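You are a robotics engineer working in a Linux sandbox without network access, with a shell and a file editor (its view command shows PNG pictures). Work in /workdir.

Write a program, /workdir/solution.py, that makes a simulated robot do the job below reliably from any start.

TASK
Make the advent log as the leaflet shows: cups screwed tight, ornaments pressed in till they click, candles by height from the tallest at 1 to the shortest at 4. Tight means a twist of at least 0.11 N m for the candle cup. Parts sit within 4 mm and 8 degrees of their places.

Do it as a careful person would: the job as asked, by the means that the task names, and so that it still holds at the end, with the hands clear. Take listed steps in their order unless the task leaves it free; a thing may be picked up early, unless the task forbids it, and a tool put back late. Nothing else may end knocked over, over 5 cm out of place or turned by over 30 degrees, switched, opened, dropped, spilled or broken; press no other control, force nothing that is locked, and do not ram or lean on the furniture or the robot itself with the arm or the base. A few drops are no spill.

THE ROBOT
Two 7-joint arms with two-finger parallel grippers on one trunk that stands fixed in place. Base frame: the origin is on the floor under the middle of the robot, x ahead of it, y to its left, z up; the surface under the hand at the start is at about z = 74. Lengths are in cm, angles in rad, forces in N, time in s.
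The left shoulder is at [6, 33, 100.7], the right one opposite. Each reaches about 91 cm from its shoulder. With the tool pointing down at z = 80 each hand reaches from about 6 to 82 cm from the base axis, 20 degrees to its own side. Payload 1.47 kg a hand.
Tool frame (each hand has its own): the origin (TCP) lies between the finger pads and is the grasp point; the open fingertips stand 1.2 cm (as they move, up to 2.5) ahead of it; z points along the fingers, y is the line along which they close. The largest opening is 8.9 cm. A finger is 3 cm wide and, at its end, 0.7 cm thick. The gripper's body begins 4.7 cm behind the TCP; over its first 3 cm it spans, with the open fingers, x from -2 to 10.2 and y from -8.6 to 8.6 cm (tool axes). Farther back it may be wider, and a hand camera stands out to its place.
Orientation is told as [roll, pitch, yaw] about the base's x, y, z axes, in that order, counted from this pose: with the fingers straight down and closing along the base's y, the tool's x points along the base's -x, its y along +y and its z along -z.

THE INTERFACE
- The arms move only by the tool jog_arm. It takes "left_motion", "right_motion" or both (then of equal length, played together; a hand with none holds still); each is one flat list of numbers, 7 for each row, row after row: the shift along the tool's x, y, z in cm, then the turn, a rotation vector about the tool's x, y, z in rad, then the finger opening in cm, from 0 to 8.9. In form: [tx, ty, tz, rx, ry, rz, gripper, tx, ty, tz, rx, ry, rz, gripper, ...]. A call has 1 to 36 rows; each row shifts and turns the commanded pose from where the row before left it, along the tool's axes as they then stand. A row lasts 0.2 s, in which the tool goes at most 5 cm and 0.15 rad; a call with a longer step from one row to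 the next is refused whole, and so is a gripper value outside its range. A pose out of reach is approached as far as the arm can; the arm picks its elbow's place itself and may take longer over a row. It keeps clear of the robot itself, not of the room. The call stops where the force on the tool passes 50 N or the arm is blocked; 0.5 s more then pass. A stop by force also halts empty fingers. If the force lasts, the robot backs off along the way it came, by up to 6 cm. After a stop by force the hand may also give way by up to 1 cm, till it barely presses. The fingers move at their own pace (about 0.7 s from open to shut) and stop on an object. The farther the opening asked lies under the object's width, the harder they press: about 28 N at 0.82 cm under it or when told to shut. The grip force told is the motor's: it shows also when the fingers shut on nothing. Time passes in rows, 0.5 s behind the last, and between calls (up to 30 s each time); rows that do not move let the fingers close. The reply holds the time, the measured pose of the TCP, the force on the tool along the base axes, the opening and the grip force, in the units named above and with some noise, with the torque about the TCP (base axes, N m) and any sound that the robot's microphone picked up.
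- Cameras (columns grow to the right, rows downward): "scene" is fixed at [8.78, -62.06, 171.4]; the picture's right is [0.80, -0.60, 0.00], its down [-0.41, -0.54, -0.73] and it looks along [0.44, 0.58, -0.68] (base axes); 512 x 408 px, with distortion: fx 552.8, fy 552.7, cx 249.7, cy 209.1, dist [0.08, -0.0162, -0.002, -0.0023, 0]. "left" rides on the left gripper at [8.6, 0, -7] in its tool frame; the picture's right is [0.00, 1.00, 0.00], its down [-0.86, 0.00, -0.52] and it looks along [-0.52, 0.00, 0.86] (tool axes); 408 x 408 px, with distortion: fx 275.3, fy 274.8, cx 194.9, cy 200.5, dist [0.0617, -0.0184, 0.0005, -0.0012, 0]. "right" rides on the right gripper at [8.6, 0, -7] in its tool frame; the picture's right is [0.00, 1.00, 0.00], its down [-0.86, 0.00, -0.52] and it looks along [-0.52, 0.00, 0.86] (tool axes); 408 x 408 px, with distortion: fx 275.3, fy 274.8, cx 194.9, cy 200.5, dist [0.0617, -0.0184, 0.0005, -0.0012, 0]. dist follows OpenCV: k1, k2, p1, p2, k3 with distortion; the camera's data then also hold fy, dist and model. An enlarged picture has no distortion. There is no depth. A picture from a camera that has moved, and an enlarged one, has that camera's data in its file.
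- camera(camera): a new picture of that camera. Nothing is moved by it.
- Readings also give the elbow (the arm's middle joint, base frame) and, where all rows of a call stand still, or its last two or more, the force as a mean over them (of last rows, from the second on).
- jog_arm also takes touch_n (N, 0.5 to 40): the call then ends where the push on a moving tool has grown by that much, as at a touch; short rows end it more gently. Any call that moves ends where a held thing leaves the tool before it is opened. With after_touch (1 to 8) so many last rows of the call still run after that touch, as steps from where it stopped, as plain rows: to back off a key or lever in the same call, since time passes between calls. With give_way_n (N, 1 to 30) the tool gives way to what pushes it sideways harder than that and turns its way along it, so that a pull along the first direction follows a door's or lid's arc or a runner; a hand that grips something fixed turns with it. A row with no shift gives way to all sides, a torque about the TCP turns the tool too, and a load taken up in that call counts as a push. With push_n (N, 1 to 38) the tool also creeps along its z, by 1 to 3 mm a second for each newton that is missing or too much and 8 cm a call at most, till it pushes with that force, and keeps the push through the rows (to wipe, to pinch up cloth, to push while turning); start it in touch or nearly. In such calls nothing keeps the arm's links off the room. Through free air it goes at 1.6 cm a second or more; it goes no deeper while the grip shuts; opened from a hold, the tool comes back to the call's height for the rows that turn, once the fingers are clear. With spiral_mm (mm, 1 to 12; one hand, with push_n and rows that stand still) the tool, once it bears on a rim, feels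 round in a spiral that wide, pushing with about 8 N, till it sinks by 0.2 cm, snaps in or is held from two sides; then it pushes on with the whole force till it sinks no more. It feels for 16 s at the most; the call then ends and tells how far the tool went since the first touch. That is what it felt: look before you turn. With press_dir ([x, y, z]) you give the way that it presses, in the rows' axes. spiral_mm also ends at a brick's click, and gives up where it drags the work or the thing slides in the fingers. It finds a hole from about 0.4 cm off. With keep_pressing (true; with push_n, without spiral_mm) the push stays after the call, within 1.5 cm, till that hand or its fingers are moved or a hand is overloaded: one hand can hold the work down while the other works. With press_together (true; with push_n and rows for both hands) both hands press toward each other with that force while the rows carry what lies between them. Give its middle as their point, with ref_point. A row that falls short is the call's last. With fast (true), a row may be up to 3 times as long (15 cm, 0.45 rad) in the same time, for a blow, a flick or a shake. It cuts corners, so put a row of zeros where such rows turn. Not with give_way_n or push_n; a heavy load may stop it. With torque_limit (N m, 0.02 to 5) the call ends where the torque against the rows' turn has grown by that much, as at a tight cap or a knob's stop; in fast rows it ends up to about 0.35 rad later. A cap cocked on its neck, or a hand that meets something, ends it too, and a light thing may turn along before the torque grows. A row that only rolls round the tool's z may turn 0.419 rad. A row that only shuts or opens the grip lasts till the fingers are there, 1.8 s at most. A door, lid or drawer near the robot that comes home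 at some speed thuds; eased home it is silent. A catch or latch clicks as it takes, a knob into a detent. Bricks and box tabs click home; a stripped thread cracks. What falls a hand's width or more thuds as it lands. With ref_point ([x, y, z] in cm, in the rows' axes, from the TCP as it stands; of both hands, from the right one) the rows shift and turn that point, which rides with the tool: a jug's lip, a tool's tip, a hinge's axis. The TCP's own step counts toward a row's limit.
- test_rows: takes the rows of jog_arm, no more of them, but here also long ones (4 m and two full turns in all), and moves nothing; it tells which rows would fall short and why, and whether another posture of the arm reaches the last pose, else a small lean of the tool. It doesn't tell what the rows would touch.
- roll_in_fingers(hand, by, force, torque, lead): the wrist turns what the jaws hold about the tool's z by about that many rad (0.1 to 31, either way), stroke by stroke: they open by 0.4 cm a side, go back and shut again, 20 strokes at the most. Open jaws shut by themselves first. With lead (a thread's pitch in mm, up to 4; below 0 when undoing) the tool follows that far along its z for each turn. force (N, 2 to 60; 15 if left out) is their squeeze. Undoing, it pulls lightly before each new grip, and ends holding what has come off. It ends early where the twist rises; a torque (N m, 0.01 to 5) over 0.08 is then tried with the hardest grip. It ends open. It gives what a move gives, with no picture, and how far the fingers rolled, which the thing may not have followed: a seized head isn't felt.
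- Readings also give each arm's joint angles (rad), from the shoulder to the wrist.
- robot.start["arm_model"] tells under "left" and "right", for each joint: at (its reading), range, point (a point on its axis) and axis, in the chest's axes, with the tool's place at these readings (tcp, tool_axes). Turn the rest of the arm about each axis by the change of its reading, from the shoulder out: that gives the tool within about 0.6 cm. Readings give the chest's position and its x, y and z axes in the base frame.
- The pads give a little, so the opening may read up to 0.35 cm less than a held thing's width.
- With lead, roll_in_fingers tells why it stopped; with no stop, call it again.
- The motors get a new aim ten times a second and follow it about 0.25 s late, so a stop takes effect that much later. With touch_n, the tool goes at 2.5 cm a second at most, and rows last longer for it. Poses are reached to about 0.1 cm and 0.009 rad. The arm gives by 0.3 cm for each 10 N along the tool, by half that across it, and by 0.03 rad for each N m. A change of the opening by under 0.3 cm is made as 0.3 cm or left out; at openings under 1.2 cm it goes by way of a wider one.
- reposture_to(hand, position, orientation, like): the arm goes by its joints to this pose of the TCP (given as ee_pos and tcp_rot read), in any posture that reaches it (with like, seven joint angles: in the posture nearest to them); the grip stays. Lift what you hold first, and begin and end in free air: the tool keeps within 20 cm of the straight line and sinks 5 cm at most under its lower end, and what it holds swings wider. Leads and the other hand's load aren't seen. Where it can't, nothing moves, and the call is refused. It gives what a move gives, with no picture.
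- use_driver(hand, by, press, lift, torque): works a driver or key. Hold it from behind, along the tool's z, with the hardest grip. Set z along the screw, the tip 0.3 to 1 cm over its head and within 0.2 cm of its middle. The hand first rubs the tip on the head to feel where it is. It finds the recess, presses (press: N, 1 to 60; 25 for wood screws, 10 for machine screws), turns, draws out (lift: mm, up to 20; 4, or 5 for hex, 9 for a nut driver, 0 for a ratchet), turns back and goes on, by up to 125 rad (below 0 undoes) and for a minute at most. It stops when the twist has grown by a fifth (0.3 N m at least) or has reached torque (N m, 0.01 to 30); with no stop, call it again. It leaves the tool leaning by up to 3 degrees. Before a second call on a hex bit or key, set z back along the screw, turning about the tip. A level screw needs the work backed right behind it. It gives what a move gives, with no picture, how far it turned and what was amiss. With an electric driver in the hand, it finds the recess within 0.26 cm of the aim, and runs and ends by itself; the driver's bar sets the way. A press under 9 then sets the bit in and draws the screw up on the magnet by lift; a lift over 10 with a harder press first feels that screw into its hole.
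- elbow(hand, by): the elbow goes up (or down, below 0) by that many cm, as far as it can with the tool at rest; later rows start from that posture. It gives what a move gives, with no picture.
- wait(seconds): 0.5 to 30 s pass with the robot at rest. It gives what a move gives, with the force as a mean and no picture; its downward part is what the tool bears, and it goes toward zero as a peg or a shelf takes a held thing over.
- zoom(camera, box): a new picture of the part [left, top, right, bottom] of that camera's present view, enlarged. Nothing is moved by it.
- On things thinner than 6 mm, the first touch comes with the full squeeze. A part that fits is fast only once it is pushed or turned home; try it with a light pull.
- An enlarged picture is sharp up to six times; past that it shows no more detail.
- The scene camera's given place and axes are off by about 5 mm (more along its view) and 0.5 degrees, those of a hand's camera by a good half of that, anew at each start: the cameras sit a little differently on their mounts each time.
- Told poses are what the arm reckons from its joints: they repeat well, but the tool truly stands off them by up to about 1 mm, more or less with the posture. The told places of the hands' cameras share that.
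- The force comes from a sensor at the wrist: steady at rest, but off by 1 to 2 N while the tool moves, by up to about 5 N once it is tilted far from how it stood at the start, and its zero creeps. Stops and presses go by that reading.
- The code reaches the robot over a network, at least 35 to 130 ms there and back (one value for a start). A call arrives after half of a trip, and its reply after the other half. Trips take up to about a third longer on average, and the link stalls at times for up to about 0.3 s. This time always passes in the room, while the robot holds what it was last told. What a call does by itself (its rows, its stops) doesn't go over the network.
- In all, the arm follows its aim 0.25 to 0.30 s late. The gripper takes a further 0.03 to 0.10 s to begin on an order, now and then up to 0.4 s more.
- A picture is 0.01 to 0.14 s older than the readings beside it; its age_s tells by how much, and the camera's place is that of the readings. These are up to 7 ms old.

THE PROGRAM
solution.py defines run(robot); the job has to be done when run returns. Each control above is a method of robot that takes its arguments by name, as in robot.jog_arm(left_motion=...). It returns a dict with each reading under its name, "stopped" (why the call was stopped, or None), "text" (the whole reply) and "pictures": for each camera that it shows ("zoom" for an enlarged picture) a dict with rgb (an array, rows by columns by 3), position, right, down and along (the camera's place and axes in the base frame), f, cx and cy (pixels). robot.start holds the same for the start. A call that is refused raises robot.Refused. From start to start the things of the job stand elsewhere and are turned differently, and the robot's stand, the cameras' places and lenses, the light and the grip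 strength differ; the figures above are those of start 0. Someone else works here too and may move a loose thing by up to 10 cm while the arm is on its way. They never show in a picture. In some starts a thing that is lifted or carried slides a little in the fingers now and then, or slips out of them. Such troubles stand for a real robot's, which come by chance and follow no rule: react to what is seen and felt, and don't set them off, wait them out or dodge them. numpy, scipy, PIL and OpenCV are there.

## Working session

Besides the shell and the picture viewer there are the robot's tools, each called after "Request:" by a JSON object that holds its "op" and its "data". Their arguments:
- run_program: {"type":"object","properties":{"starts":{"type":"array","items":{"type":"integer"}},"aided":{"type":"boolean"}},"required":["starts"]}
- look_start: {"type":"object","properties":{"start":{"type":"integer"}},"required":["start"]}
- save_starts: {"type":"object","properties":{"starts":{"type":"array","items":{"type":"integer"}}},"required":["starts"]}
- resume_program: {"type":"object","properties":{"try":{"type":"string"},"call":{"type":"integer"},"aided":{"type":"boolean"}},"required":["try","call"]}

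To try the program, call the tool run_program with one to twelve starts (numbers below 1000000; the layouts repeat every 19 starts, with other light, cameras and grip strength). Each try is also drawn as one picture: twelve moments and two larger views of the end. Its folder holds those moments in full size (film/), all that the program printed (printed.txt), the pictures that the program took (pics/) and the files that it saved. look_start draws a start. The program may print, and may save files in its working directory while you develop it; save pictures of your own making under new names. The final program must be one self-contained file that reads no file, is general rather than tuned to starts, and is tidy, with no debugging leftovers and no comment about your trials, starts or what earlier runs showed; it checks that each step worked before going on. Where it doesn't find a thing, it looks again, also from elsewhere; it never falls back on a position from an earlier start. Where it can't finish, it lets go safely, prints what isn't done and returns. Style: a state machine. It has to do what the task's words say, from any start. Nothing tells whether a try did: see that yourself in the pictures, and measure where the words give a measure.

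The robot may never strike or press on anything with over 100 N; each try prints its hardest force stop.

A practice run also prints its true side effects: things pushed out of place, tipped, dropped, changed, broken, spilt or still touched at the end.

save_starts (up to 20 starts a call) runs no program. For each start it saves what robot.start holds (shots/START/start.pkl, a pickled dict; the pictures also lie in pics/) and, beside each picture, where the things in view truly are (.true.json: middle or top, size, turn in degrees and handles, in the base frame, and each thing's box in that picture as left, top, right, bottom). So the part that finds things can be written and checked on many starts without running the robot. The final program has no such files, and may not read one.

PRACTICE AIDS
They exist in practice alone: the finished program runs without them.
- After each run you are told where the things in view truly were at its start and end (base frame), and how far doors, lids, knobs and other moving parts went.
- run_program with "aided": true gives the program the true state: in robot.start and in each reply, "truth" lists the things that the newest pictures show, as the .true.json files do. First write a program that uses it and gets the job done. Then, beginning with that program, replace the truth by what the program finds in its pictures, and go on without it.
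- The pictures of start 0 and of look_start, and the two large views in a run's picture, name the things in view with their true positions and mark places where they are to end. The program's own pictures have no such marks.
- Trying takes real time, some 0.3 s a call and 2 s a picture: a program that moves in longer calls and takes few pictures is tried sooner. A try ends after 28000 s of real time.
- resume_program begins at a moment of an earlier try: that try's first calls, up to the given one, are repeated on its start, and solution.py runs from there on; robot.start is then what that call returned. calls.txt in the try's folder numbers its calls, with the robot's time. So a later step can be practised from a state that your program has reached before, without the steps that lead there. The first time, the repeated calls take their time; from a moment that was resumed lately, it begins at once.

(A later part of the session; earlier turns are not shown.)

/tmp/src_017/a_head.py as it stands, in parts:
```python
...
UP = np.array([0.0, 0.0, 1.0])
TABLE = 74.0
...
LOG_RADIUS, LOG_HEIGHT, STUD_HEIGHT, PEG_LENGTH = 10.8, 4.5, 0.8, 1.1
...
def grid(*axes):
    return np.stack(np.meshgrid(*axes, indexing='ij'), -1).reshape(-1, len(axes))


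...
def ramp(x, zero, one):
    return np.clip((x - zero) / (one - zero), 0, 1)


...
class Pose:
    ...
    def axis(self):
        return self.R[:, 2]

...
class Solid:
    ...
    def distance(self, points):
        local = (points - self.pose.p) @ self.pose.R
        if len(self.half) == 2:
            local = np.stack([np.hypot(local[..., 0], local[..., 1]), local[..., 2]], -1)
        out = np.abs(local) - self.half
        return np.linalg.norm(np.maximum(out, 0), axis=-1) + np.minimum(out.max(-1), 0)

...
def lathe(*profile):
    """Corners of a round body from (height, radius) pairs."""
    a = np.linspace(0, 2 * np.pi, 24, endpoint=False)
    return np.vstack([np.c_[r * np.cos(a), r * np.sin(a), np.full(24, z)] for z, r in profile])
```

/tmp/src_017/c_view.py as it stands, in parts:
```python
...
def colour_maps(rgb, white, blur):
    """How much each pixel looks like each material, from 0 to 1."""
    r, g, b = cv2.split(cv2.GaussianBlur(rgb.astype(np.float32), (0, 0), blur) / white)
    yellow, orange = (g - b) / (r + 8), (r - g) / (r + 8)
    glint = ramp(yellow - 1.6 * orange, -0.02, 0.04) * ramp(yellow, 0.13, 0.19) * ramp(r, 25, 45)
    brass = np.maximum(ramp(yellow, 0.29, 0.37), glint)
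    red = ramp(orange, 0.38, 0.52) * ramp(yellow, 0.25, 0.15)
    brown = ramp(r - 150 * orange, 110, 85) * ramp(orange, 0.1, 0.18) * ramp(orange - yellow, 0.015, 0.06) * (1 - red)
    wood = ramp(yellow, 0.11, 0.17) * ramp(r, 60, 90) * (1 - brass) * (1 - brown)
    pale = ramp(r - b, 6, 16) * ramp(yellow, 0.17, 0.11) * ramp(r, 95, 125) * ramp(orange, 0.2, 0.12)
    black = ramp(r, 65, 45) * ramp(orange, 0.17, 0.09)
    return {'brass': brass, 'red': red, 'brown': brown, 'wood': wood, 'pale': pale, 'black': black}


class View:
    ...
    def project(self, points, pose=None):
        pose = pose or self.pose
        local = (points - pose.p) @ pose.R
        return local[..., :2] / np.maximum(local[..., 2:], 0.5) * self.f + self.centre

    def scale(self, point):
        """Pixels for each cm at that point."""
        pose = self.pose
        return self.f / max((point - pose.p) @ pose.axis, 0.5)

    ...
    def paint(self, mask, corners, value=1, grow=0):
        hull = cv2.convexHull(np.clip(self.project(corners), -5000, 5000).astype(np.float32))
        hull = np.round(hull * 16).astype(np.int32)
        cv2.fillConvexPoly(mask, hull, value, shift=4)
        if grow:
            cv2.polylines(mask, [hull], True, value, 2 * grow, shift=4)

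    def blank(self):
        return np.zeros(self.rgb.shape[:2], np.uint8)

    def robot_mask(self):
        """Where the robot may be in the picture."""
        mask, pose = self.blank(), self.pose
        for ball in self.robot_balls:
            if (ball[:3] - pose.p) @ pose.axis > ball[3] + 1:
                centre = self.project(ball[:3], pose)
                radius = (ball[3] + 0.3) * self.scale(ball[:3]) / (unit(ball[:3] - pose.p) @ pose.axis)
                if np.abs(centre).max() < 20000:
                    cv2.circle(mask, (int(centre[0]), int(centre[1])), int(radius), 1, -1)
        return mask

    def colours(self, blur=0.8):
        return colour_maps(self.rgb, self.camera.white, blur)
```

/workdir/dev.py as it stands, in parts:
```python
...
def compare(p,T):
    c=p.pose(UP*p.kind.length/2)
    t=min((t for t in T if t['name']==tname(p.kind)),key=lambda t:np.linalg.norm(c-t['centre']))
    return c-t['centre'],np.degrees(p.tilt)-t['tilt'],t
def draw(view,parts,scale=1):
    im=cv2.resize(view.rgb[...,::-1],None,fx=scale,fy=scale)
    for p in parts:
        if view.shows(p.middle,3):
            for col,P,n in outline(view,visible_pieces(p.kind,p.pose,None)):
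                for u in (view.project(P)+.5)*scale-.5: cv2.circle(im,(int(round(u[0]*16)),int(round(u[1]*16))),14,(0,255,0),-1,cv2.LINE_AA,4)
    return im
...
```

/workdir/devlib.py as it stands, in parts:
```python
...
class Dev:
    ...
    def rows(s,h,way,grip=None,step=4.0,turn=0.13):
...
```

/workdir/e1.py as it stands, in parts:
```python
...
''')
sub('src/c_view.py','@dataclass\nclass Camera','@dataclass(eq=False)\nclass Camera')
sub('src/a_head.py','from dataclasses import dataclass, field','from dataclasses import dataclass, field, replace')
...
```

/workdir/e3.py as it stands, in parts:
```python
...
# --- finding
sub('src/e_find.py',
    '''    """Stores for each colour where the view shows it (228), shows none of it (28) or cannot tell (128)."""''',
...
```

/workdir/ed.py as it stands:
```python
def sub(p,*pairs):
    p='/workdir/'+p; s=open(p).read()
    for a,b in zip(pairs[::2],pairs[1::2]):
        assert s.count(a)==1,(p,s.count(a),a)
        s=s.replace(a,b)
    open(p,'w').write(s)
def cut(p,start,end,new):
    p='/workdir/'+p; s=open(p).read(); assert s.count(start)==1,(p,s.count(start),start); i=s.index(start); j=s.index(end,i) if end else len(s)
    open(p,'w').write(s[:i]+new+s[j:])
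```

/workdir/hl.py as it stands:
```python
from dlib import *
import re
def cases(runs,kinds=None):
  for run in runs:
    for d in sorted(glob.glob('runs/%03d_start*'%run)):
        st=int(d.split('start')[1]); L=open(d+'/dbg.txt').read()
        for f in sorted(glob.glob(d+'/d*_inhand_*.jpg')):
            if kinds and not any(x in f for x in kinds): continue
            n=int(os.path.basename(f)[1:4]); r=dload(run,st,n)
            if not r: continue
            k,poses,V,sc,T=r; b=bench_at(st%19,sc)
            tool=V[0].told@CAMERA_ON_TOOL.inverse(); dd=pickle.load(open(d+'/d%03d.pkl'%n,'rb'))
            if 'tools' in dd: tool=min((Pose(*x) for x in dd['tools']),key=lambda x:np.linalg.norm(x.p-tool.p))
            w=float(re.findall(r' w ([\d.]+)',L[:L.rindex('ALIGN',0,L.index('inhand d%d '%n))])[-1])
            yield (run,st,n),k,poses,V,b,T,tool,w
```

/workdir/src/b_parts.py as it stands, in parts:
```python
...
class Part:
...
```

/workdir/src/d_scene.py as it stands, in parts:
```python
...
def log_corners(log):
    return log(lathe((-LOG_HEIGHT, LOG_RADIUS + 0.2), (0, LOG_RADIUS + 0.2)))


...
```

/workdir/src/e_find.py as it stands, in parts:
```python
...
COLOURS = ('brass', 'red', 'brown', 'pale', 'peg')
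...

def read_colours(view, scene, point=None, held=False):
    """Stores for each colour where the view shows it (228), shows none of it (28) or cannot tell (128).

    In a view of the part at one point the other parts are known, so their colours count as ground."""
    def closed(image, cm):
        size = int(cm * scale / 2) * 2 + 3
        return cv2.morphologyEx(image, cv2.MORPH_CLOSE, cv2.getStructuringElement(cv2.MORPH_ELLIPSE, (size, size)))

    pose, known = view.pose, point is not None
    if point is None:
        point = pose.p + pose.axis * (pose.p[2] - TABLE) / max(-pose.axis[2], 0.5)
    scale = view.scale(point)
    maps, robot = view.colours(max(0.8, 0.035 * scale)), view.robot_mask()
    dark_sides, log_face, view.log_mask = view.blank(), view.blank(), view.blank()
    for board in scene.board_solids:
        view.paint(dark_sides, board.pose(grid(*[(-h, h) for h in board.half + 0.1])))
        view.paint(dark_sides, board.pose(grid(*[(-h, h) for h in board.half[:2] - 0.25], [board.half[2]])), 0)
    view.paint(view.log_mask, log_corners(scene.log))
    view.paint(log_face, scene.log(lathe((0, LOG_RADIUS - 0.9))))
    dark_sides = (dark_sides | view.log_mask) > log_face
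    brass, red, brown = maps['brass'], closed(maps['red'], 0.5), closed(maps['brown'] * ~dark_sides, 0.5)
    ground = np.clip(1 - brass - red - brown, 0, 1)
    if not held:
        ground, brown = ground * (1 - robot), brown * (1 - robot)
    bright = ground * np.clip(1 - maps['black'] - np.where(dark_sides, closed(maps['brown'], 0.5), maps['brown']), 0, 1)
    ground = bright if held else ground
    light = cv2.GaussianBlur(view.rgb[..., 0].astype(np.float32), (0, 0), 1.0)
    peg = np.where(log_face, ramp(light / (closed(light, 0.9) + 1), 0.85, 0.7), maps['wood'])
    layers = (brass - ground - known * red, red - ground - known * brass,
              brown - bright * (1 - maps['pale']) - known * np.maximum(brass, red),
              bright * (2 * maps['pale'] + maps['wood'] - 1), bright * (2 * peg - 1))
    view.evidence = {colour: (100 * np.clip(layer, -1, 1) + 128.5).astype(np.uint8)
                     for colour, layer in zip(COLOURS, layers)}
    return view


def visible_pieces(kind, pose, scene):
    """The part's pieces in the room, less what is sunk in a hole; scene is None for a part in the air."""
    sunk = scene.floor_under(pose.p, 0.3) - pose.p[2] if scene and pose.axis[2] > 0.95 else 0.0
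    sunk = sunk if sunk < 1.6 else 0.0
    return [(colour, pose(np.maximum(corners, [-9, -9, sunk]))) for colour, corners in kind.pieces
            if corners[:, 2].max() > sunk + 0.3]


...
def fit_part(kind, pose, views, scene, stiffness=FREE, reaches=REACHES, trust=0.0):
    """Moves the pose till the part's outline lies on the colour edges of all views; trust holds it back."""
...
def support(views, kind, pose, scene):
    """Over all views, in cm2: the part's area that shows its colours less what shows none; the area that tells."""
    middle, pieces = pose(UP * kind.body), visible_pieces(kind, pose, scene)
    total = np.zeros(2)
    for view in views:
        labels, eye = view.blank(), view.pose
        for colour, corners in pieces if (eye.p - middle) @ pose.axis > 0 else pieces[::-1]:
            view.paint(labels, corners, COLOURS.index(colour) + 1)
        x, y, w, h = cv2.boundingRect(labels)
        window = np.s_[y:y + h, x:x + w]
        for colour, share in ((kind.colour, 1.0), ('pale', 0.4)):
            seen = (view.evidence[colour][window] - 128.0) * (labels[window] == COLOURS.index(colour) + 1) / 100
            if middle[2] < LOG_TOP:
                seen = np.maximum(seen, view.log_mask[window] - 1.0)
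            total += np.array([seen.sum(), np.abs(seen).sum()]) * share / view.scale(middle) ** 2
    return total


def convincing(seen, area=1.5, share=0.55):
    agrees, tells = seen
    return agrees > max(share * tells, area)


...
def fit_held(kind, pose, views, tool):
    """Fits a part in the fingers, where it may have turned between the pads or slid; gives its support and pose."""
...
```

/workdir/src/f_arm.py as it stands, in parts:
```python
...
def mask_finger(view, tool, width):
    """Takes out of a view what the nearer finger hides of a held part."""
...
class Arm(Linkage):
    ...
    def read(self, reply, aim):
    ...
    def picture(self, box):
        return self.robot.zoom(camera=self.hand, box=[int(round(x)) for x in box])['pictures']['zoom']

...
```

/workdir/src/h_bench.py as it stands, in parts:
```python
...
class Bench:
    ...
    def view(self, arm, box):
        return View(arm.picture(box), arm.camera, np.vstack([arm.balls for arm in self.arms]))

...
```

```bash
cd /workdir && awk '/inhand d53/,/inhand d69/' runs/017_start0/dbg.txt | grep -v " rep [lr] \|^    [a-z]" | cut -c1-210 | head -90
```

```text
  inhand d53 shortest candle foot moved [0.05 0.04 0.02] axis [-0.72 -0.51] yaw -0.1 c [61.06 11.45 85.26] err [-0.04  0.25 -0.24] tilt 0.9 true 0 [12.75 14.44]
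LOWER t=1173 cpu=57
      #750 1175 jog l  [61.06, 11.18, 86.29] [  1.   1. 106.] F [-0.7, -0.3, 0.0] Tz 0.02 w 1.96   
      #751 1177 jog l {'touch_n': 4} [61.04, 11.22, 85.31] [  1.   1. 106.] F [-0.9, 0.2, -0.1] Tz 0.01 w 1.96  stopped in row 10 (left): TOUCH 
      #752 1181 jog l {'push_n': 5, 'spiral_mm': 3.5} [60.95, 11.31, 84.12] [  1.   1. 106.] F [0.3, -0.2, 0.2] Tz 0.02 w 1.96  stopped in row 3 (left): it sank and bears again, or is held from two sides ['the 
RELEASE t=1181 cpu=57
      #753 1182 jog l  [60.95, 11.31, 84.11] [  1.   1. 106.] F [-0.7, -0.3, 0.1] Tz 0.01 w 3.44   
      #754 1184 jog l  [61.04, 11.38, 91.12] [  1.   1. 106.] F [-0.8, -0.2, -0.2] Tz 0.01 w 3.44   
  confirm d54 shortest candle moved [-0.08 -0.07  0.  ] c [60.9  11.34 81.95] err [-0.1   0.14 -0.25] tilt 0.0 true 0 [5.76 5.81]
CHOOSE t=1184 cpu=57
  PLAN short candle [77. 34. 78.] 0 left -> SLOT [61.1  1.9 79.7] lean 7 w 1.97 hold [0.48 0.   5.83] cost 1.5 = 1.4 0.1 0.0
APPROACH t=1184 cpu=58
      #756 1186 jog l  [61.04, 11.38, 91.1] [  1.   1. 106.] F [-0.9, -0.3, -0.2] Tz 0.01 w 3.44   
  confirm d55 short candle moved [0.12 0.11 0.  ] c [77.13 34.04 77.5 ] err [ 0.23  0.14 -0.2 ] tilt 0.0 true 0 [2.27 2.34]
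GRASP t=1190 cpu=58
      #760 1193 jog l {'touch_n': 6} [76.8, 33.74, 79.84] [ 0. -7. 29.] F [-0.9, -0.5, -0.1] Tz 0.01 w 3.44   
      #761 1194 jog l  [76.8, 33.74, 79.82] [ 0. -7. 29.] F [-0.9, -0.6, -0.1] Tz 0.01 w 1.96   
      #762 1196 jog l {'touch_n': 12} [76.76, 33.8, 82.96] [ 0. -7. 29.] F [-0.8, -0.7, -0.2] Tz 0.01 w 1.96   
CARRY t=1196 cpu=58
ALIGN t=1200 cpu=58
  log n 4 moved [-0.02 -0.04  0.  ] -0.03
  inhand d56 short candle foot moved [-0.44 -0.01  0.04] axis [5.95 0.03] yaw -0.0 c [61.09  1.98 86.44] err [ 0.29 -0.02 -0.26] tilt 6.0 true 0 [14.41 17.79]
LOWER t=1206 cpu=58
      #772 1207 jog l  [60.51, 1.77, 87.64] [  0. -13.   0.] F [-1.0, -0.6, -0.5] Tz 0.04 w 1.96   
      #773 1210 jog l {'touch_n': 4} [60.38, 1.72, 86.49] [  0. -13.   0.] F [-1.5, -0.6, -0.8] Tz 0.04 w 1.96  stopped in row 11 (left): TOUCH 
      #774 1218 jog l {'push_n': 5, 'spiral_mm': 3.5} [60.47, 1.75, 85.97] [ -0. -13.   0.] F [-0.5, -1.6, 0.5] Tz 0.03 w 1.96  stopped in row 3 (left): it sank and bears again, or is held from two sides ['the 
      #775 1219 jog l  [60.44, 1.7, 89.17] [ -0. -13.   0.] F [-0.9, -0.6, -0.4] Tz 0.03 w 1.96   
ALIGN t=1219 cpu=58
  log n 5 moved [-0.02 -0.    0.  ] -0.10
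  inhand d57 short candle foot moved [-0.05  0.03  0.02] axis [ 0.81 -0.07] yaw 0.0 c [61.04  1.8  86.94] err [ 0.24  0.   -0.16] tilt 0.8 true 5 [14.12 18.69]
LOWER t=1225 cpu=59
      #782 1226 jog l  [60.39, 1.74, 87.63] [ -0. -14.   0.] F [-1.0, -0.9, -0.3] Tz 0.05 w 1.96   
      #783 1228 jog l {'touch_n': 4} [60.36, 1.73, 86.55] [ -0. -14.   0.] F [-1.3, -0.5, -0.4] Tz 0.04 w 1.96  stopped in row 10 (left): TOUCH 
      #784 1235 jog l {'push_n': 5, 'spiral_mm': 3.5} [60.31, 1.85, 86.05] [ -1. -14.   1.] F [0.0, -0.9, 0.4] Tz 0.04 w 1.96  stopped in row 3 (left): it sank and bears again, or is held from two sides ['the l
      #785 1236 jog l  [60.37, 1.83, 89.28] [ -1. -14.   1.] F [-1.1, -0.8, -0.6] Tz 0.05 w 1.96   
ALIGN t=1236 cpu=59
  log n 5 moved [-0.01  0.01  0.  ] -0.18
  inhand d58 short candle foot moved [ 0.01 -0.01  0.02] axis [-0.68  1.03] yaw -0.0 c [61.02  1.9  87.08] err [ 0.22 -0.   -0.12] tilt 1.2 true 6 [15.67 17.51]
LOWER t=1242 cpu=59
      #792 1243 jog l  [60.49, 1.8, 87.62] [  0. -14.   0.] F [-0.9, -0.8, -0.5] Tz 0.04 w 1.96   
      #793 1245 jog l {'touch_n': 4} [60.46, 1.74, 86.74] [  0. -14.   0.] F [-1.4, -0.9, -0.3] Tz 0.05 w 1.96  stopped in row 9 (left): TOUCH 
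      #794 1248 jog l {'push_n': 5, 'spiral_mm': 3.5} [60.35, 1.79, 86.04] [ -0. -14.   1.] F [-0.7, -1.1, 0.6] Tz 0.03 w 1.96  stopped in row 3 (left): it sank and bears again, or is held from two sides ['the 
      #795 1249 jog l  [60.34, 1.78, 89.34] [ -0. -14.   1.] F [-1.2, -0.6, -0.3] Tz 0.03 w 1.96   
ALIGN t=1249 cpu=59
  log n 5 moved [-0.01 -0.01  0.  ] -0.00
  inhand d59 short candle foot moved [-0.  -0.1 -0. ] axis [0.09 1.57] yaw -0.0 c [60.96  1.87 87.12] err [ 0.16 -0.03 -0.08] tilt 1.6 true 5 [14.94 17.87]
LOWER t=1255 cpu=59
      #802 1256 jog l  [60.47, 1.74, 87.63] [  1. -14.   0.] F [-1.0, -0.7, -0.7] Tz 0.04 w 1.96   
      #803 1258 jog l {'touch_n': 4} [60.38, 1.69, 86.65] [  1. -14.   0.] F [-1.5, -1.1, -0.5] Tz 0.04 w 1.96  stopped in row 10 (left): TOUCH 
      #804 1261 jog l {'push_n': 5, 'spiral_mm': 3.5} [60.32, 1.65, 86.09] [  1. -14.   1.] F [-0.4, -1.3, -0.3] Tz 0.04 w 1.96  stopped in row 3 (left): it sank and bears again, or is held from two sides ['the
  !! lower Trouble('the short candle does not go down')
RECOVER t=1261 cpu=59
      #805 1263 jog l {'touch_n': 12} [60.31, 1.65, 89.28] [  1. -14.   0.] F [-0.8, -0.8, -0.6] Tz 0.04 w 1.96   
      #808 1270 jog l {'touch_n': 4} [76.8, 33.76, 79.83] [ 0. -7. 29.] F [-1.2, -0.8, 0.5] Tz 0.03 w 1.96   
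      #809 1271 jog l  [76.8, 33.76, 79.82] [ 0. -7. 29.] F [-0.8, -0.8, -0.1] Tz 0.02 w 2.72   
      #810 1273 jog l  [76.05, 33.39, 86.81] [ 0. -7. 29.] F [-1.0, -0.7, -0.2] Tz 0.01 w 2.72   
SURVEY t=1273 cpu=59
      #812 1282 jog l  [53.01, 30.75, 103.63] [ -0.   3. -30.] F [-0.7, -0.5, 0.0] Tz 0.01 w 8.88   
      #832 1294 jog r  [53.02, -30.78, 103.57] [-0.  3. 30.] F [0.3, -0.3, -0.4] Tz 0.0 w 8.88   
  log n 14 moved [0.01 0.02 0.  ] 0.27
  confirm d60 shortest candle moved [ 0.17 -0.14  0.  ] c [61.03 11.19 81.95] err [ 0.03 -0.01 -0.25] tilt 0.0 true 0 [19.27 20.14]
  log [65.77  6.58 78.5 ] 0.3 boards 2 leaflet [83.95  2.5  74.  ] parts 13 [(array([-0.08,  0.03, -0.7 ]), array([-0.34,  0.21, -0.32])), (array([-0.11,  0.01, -0.32]), array([-0.07, -0.01, -0.03]))]
CHOOSE t=1313 cpu=63
  PLAN short candle [77. 34. 78.] 0 left -> SLOT [61.1  1.9 79.7] lean 22 w 1.97 hold [0.55 0.   5.77] cost 1.8 = 1.4 0.2 0.2
APPROACH t=1313 cpu=64
      #859 1318 jog l  [68.44, 11.27, 102.52] [  -0.    3. -125.] F [-1.0, -0.6, -0.4] Tz 0.0 w 3.49   
  confirm d61 short candle moved [ 0.01 -0.34  0.  ] c [76.94 33.57 77.5 ] err [ 0.14 -0.33 -0.2 ] tilt 0.0 true 0 [10.29 10.51]
GRASP t=1320 cpu=64
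      #863 1324 jog l {'touch_n': 6} [76.69, 34.08, 79.85] [  0. -22. -75.] F [-1.2, -0.6, -0.2] Tz 0.08 w 3.49   
      #864 1325 jog l  [76.69, 34.08, 79.85] [  0. -22. -75.] F [-1.2, -0.5, -0.2] Tz 0.07 w 1.96   
      #865 1327 jog l {'touch_n': 12} [76.68, 34.1, 83.05] [  0. -22. -75.] F [-1.1, -0.6, -0.3] Tz 0.07 w 1.96   
CARRY t=1327 cpu=64
ALIGN t=1331 cpu=64
  log n 2 moved [ 0.01 -0.03  0.  ] -0.17
  inhand d62 short candle foot moved [ 0.04 -0.   -0.  ] axis [-0.52  0.27] yaw 0.0 c [61.25  1.88 86.31] err [-0.05 -0.42 -0.19] tilt 0.6 true 0 [20.46 21.36]
LOWER t=1336 cpu=64
      #875 1338 jog l  [61.16, 2.43, 87.72] [  -0.  -22. -104.] F [-1.0, -0.3, -0.2] Tz 0.05 w 1.96   
      #876 1340 jog l {'touch_n': 4} [61.17, 2.4, 87.2] [  -0.  -22. -104.] F [-1.0, -0.5, 0.4] Tz 0.06 w 1.96  stopped in row 8 (left): TOUCH 
      #877 1346 jog l {'push_n': 5, 'spiral_mm': 3.5} [61.09, 2.16, 85.62] [   1.  -23. -105.] F [-1.1, -0.4, -0.1] Tz 0.06 w 1.96  stopped in row 3 (left): it sank and bears again, or is held from two sides ['
RELEASE t=1346 cpu=64
      #878 1347 jog l  [61.1, 2.15, 85.62] [   1.  -23. -105.] F [-1.2, -0.4, 0.2] Tz 0.06 w 3.44   
      #879 1349 jog l  [61.73, 4.89, 92.07] [   1.  -23. -105.] F [-1.1, -0.3, -0.2] Tz 0.06 w 3.44   
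  confirm d63 short candle moved [-0.14 -0.25  0.  ] c [60.98  1.22 83.2 ] err [-0.12 -0.58 -0.3 ] tilt 0.0 true 0 [10.48 10.67]
CHOOSE t=1349 cpu=64
  PLAN short candle [61.  1. 83.] 0 left -> SLOT [61.1  1.8 79.7] lean 14 w 1.97 hold [0.36 0.   5.84] cost 1.4 = 1.2 0.1 0.1
APPROACH t=1349 cpu=68
      #882 1354 jog l  [61.72, 4.85, 92.05] [   1.  -23. -105.] F [-1.2, -0.2, -0.1] Tz 0.06 w 3.44   
  confirm d64 short candle moved [-0.18  0.41 -0.  ] c [60.81  1.63 83.2 ] err [-0.29 -0.17 -0.3 ] tilt 0.0 true 0 [9.27 9.47]
GRASP t=1356 cpu=68
      #885 1360 jog l {'touch_n': 6} [61.13, 1.77, 85.45] [   0.  -14. -158.] F [-1.1, -0.3, -0.2] Tz -0.01 w 3.44   
```

```bash
cd /workdir && cat > t31.py <<'E'
from hl import *
ims=[]
for id,k,poses,V,b,T,tool,w in cases([17],['toadstool','cone','star']):
    if id[1:] not in [(0,20),(0,28),(0,39),(0,49),(4,22),(4,26),(4,53),(4,100),(6,22),(6,47),(10,22),(10,35),(10,65),(11,23),(11,32),(18,23)]: continue
    v=V[1]; im=cv2.GaussianBlur(v.rgb.astype(np.float32),(0,0),1.0)/v.camera.white
    u=v.project(poses[1](UP*1.0)); s=v.scale(poses[1].p)*2.2
    M=np.array([[s/110,0,u[0]-s],[0,s/110,u[1]-s]]); c=cv2.warpAffine(im,M,(220,220),flags=cv2.WARP_INVERSE_MAP|cv2.INTER_LINEAR)
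    r,g,b_=cv2.split(c); yel=(g-b_)/(r+8); ora=(r-g)/(r+8)
    cm=lambda x:cv2.applyColorMap(np.clip(x/0.32*255,0,255).astype(np.uint8),cv2.COLORMAP_JET)
    ims.append(np.vstack([np.clip(c[...,::-1],0,255).astype(np.uint8),cm(yel),cm(ora)]))
cv2.imwrite('/tmp/o.png',np.vstack([np.hstack(ims[:8]),np.hstack(ims[8:16])]))
E
python3 t31.py
```

```text
(no output)
```

View /tmp/o.png

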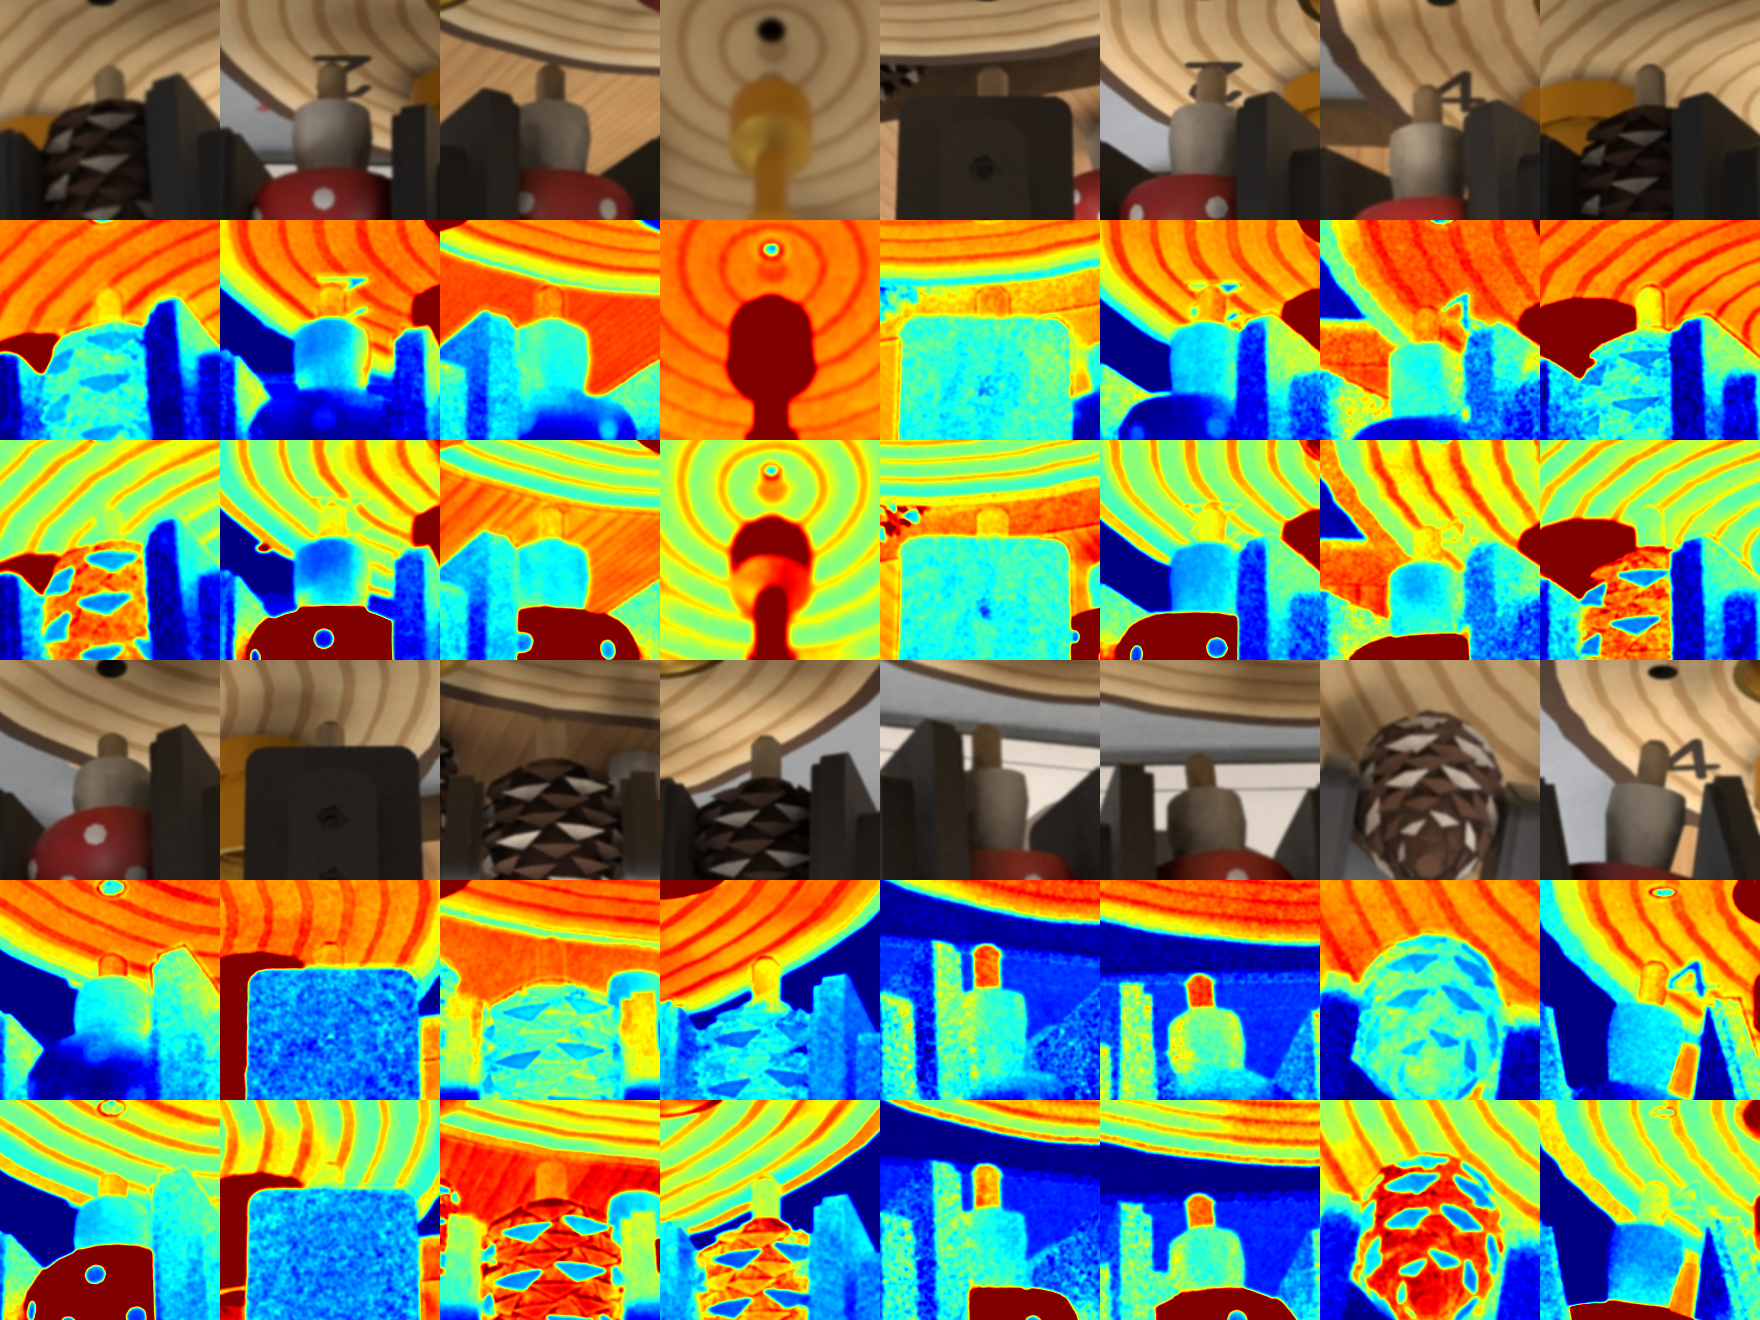

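```bash
cd /workdir && cp -r src /tmp/src_pre_held && python3 - <<'E'
from ed import *
sub('src/c_view.py',"""    return {'brass': brass, 'red': red, 'brown': brown, 'wood': wood, 'pale': pale, 'black': black}
""","""    stem = ramp(yellow, 0.045, 0.075) * ramp(yellow, 0.2, 0.17) * ramp(orange, 0.2, 0.16) * ramp(r, 45, 65)
    tan = ramp(yellow, 0.14, 0.2) * ramp(r, 35, 50) * (1 - brass)
    return {'brass': brass, 'red': red, 'brown': brown, 'wood': wood, 'pale': pale, 'black': black, 'stem': stem,
            'tan': tan}
""",
'''    def robot_mask(self):
        """Where the robot may be in the picture."""''','''    def robot_mask(self, within=np.inf):
        """Where the robot may be in the picture, as far as it is within that distance."""''',
"if (ball[:3] - pose.p) @ pose.axis > ball[3] + 1:","if ball[3] + 1 < (ball[:3] - pose.p) @ pose.axis < within:")
cut('src/e_find.py',"def read_colours(","def visible_pieces",'''def read_colours(view, scene, point=None, held=False):
    """Stores for each colour where the view shows it (228), shows none of it (28) or cannot tell (128).

    In a view of the part at one point the other parts are known, so their colours count as ground."""
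    def closed(image, cm):
        size = int(cm * scale / 2) * 2 + 3
        return cv2.morphologyEx(image, cv2.MORPH_CLOSE, cv2.getStructuringElement(cv2.MORPH_ELLIPSE, (size, size)))

    pose, known = view.pose, point is not None
    if point is None:
        point = pose.p + pose.axis * (pose.p[2] - TABLE) / max(-pose.axis[2], 0.5)
    scale = view.scale(point)
    maps, clear = view.colours(max(0.8, 0.035 * scale)), 1 - view.robot_mask(view.f / scale - 4 if held else np.inf)
    dark_sides, log_face, view.log_mask = view.blank(), view.blank(), view.blank()
    for board in scene.board_solids:
        view.paint(dark_sides, board.pose(grid(*[(-h, h) for h in board.half + 0.1])))
        view.paint(dark_sides, board.pose(grid(*[(-h, h) for h in board.half[:2] - 0.25], [board.half[2]])), 0)
    view.paint(view.log_mask, log_corners(scene.log))
    view.paint(log_face, scene.log(lathe((0, LOG_RADIUS - 0.9))))
    dark_sides = (dark_sides | view.log_mask) > log_face
    brass, red, brown = maps['brass'], closed(maps['red'], 0.5), closed(maps['brown'] * ~dark_sides, 0.5)
    ground, brown = np.clip(1 - brass - red - brown, 0, 1) * clear, brown * clear
    bright = ground * np.clip(1 - maps['black'] - np.where(dark_sides, closed(maps['brown'], 0.5), maps['brown']), 0, 1)
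    light = cv2.GaussianBlur(view.rgb[..., 0].astype(np.float32), (0, 0), 1.0)
    peg = maps['tan'] * np.maximum(ramp(light / (closed(light, 0.9) + 1), 0.85, 0.7), closed(1 - maps['tan'], 0.9))
    stem = 2 * maps['stem'] - 1 if known else 2 * maps['pale'] + maps['wood'] - 1
    if held:
        ground = np.clip(1 - brass - red, 0, 1) * clear
    layers = (brass - ground - known * red, red - ground - known * brass,
              brown - bright * (1 - maps['pale']) - known * np.maximum(brass, red),
              (ground if held else bright) * stem, (ground if held else bright) * (2 * peg - 1))
    view.evidence = {colour: (100 * np.clip(layer, -1, 1) + 128.5).astype(np.uint8)
                     for colour, layer in zip(COLOURS, layers)}
    return view


''')
sub('src/e_find.py',"for colour, share in ((kind.colour, 1.0), ('pale', 0.4)):","for colour, share in ((kind.colour, 1.0), ('pale', 0.4 if scene else 0.8), ('peg', 0.0 if scene else 0.8)):")
E
cat > t32.py <<'E'
from hl import *
runs=[int(x) for x in sys.argv[1].split(',')]; kinds=sys.argv[2].split(',') if len(sys.argv)>2 else None
R=[]
for id,k,poses,V,b,T,tool,w in cases(runs,kinds):
    part=Part(k,poses[0]); t0=time.time()
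    for v in V: mask_finger(b.read(v,part,held=True),tool,w)
    seen,pose=fit_held(k,poses[0],V,tool)
    e,a,t=compare(Part(k,pose),T); e0,a0,_=compare(part,T); R.append((k.family,np.linalg.norm(e[:2]),abs(e[2]),abs(a),seen[0]/seen[1]))
    if not convincing(seen,3.0) or np.linalg.norm(e[:2])>.18 or abs(e[2])>.25 or abs(a)>4.5:
        print(id,k.name,len(V),seen.round(1),'err',e.round(2),'%.0f'%a,' prior',e0.round(2),'%.0f'%a0,'true',t['tilt'],'%.1fs'%(time.time()-t0))
    cv2.imwrite('/tmp/h_%d_%d.png'%id[1:],np.hstack([cv2.resize(draw(v,[Part(k,pose)]),(300,300)) for v in V[:2]]))
for f in sorted({r[0] for r in R}):
    a=np.array([r[1:] for r in R if r[0]==f]); print(f,len(a),'median',np.median(a,0),'mean',a.mean(0),'min share',a[:,3].min().round(2))
E
python3 t32.py 17,18
```

```text
(17, 0, 10) cup 2 [7.9 9.8] err [-0.22 -0.08 -0.43] 4  prior [-0.02 -0.12  0.08] 0 true 0 0.3s
(17, 0, 53) shortest candle 2 [12.2 15.2] err [-0.04  0.22 -0.  ] 1  prior [-0.05  0.24 -0.  ] 0 true 0 0.3s
(17, 0, 56) short candle 2 [13.2 17.7] err [0.32 0.   0.  ] 5  prior [ 0.36 -0.02 -0.03] 0 true 0 0.3s
(17, 0, 57) short candle 2 [13.9 18.1] err [0.26 0.   0.1 ] -4  prior [ 0.25 -0.    0.07] -5 true 5 0.2s
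(17, 0, 58) short candle 2 [13.9 18.1] err [0.22 0.01 0.14] -4  prior [0.22 0.   0.11] -5 true 6 0.2s
(17, 0, 62) short candle 2 [18.1 23.3] err [-0.04 -0.39  0.05] 4  prior [-0.05 -0.42  0.06] 0 true 0 0.2s
(17, 0, 65) short candle 2 [18.7 23.6] err [-0.22 -0.25  0.02] 3  prior [-0.24 -0.26  0.04] 0 true 0 0.2s
(17, 0, 69) short candle 2 [15.3 18.4] err [-0.06  0.4  -0.08] 1  prior [-0.05  0.42 -0.06] -1 true 1 0.2s
(17, 0, 72) short candle 2 [14.9 18.3] err [-0.05  0.36 -0.1 ] 1  prior [-0.16  0.37 -0.09] -1 true 1 0.3s
(17, 0, 76) short candle 2 [17.9 23.7] err [-0.25 -0.24  0.03] 6  prior [-0.26 -0.27  0.01] 0 true 0 0.3s
(17, 0, 77) short candle 2 [18.6 23.7] err [-0.22 -0.19 -0.03] 0  prior [-0.24 -0.17 -0.02] -0 true 1 0.3s
(17, 0, 85) short candle 2 [16.6 19.7] err [-0.08  0.4   0.02] 1  prior [-0.09  0.41  0.02] 0 true 0 0.3s
(17, 0, 88) short candle 2 [17.5 21. ] err [-0.03  0.25  0.02] 1  prior [-0.05  0.26  0.02] -1 true 1 0.2s
(17, 10, 22) cone 2 [4.9 5.7] err [0.04 0.05 0.  ] 5  prior [-0.07  0.15 -0.05] 0 true 0 0.3s
(17, 10, 57) toadstool 2 [10.9 13.1] err [ 0.18  0.22 -0.17] 1  prior [-0.07  0.07  0.02] -3 true 6 0.3s
(17, 10, 65) toadstool 2 [ 9.5 13. ] err [-0.14  0.2  -0.4 ] -1  prior [-0.19  0.2  -0.48] -4 true 4 0.3s
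(17, 11, 48) shortest candle 2 [12.4 15.4] err [ 0.05 -0.2  -0.08] 1  prior [ 0.06 -0.28 -0.05] 0 true 0 0.3s
(17, 11, 52) shortest candle 2 [11.  13.7] err [-0.18  0.1  -0.11] -2  prior [-0.14  0.07  0.47] -8 true 8 0.3s
(17, 11, 53) shortest candle 2 [10.9 13.6] err [-0.21  0.02 -0.12] -3  prior [-0.14  0.01  0.4 ] -8 true 8 0.3s
(17, 11, 54) shortest candle 2 [11.  13.8] err [-0.21  0.08 -0.16] -3  prior [-0.12  0.06  0.36] -7 true 8 0.3s
(17, 4, 26) cone 2 [10.9 12.5] err [ 0.19 -0.06 -0.18] 38  prior [ 0.07  0.07 -0.33] -1 true 1 0.3s
(17, 4, 39) toadstool 2 [ 6.4 13. ] err [ 0.03  0.16 -0.11] -11  prior [ 0.15  0.45 -0.47] -33 true 33 0.3s
(17, 4, 53) toadstool 2 [ 8.1 12.7] err [-0.73  0.27 -0.43] 19  prior [-0.28  0.12 -0.77] -9 true 9 0.3s
(17, 6, 38) toadstool 2 [10.5 12.2] err [-0.02 -0.21  0.05] 2  prior [-0.1  -0.15  0.  ] 0 true 0 0.3s
(17, 6, 47) toadstool 2 [10.5 13.7] err [-0.07  0.19 -0.24] 12  prior [-0.07 -0.24 -0.38] -14 true 14 0.3s
candle 21 median [0.226 0.052 2.637 0.783] mean [0.251 0.07  2.68  0.773] min share 0.66
cone 18 median [0.086 0.045 1.481 0.86 ] mean [0.095 0.057 3.505 0.851] min share 0.77
cup 26 median [0.064 0.031 0.499 0.828] mean [0.073 0.046 0.761 0.817] min share 0.62
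star 3 median [0.059 0.019 0.377 0.931] mean [0.078 0.031 0.349 0.938] min share 0.92
toadstool 42 median [0.093 0.05  1.223 0.787] mean [0.114 0.083 2.102 0.778] min share 0.49
```

```bash
cd /workdir && cat > t33.py <<'E'
from hl import *
want=eval(sys.argv[2]); rows=[]
for id,k,poses,V,b,T,tool,w in cases([int(sys.argv[1])]):
    if id[1:] not in want: continue
    part=Part(k,poses[0])
    for v in V: mask_finger(b.read(v,part,held=True),tool,w)
    seen,pose=fit_held(k,poses[0],V,tool); ims=[]
    print(id,seen,support(V,k,fit_part(k,poses[0],V,None,trust=1200),None))
    for v in V[:2]:
        ims.append(cv2.resize(draw(v,[Part(k,pose)]),(300,300))); rgb=v.rgb
        v.rgb=np.dstack([v.evidence[k.colour]]*3); ims.append(cv2.resize(draw(v,[Part(k,pose)]),(300,300)))
        v.rgb=np.dstack([v.evidence['peg'],v.evidence['pale'],v.evidence['pale']]); ims.append(cv2.resize(draw(v,[Part(k,pose)]),(300,300)))
    rows.append(np.hstack(ims))
cv2.imwrite('/tmp/o.png',np.vstack(rows))
E
python3 t33.py 17 "[(0,10),(0,69),(4,26),(4,53),(6,47)]"
```

```text
(17, 0, 10) [7.943 9.833] [7.642 9.642]
(17, 0, 69) [15.336 18.415] [15.336 18.415]
(17, 4, 26) [10.926 12.484] [10.07  13.007]
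(17, 4, 53) [ 8.122 12.746] [ 6.06  13.238]
(17, 6, 47) [10.513 13.654] [ 8.452 14.73 ]
```

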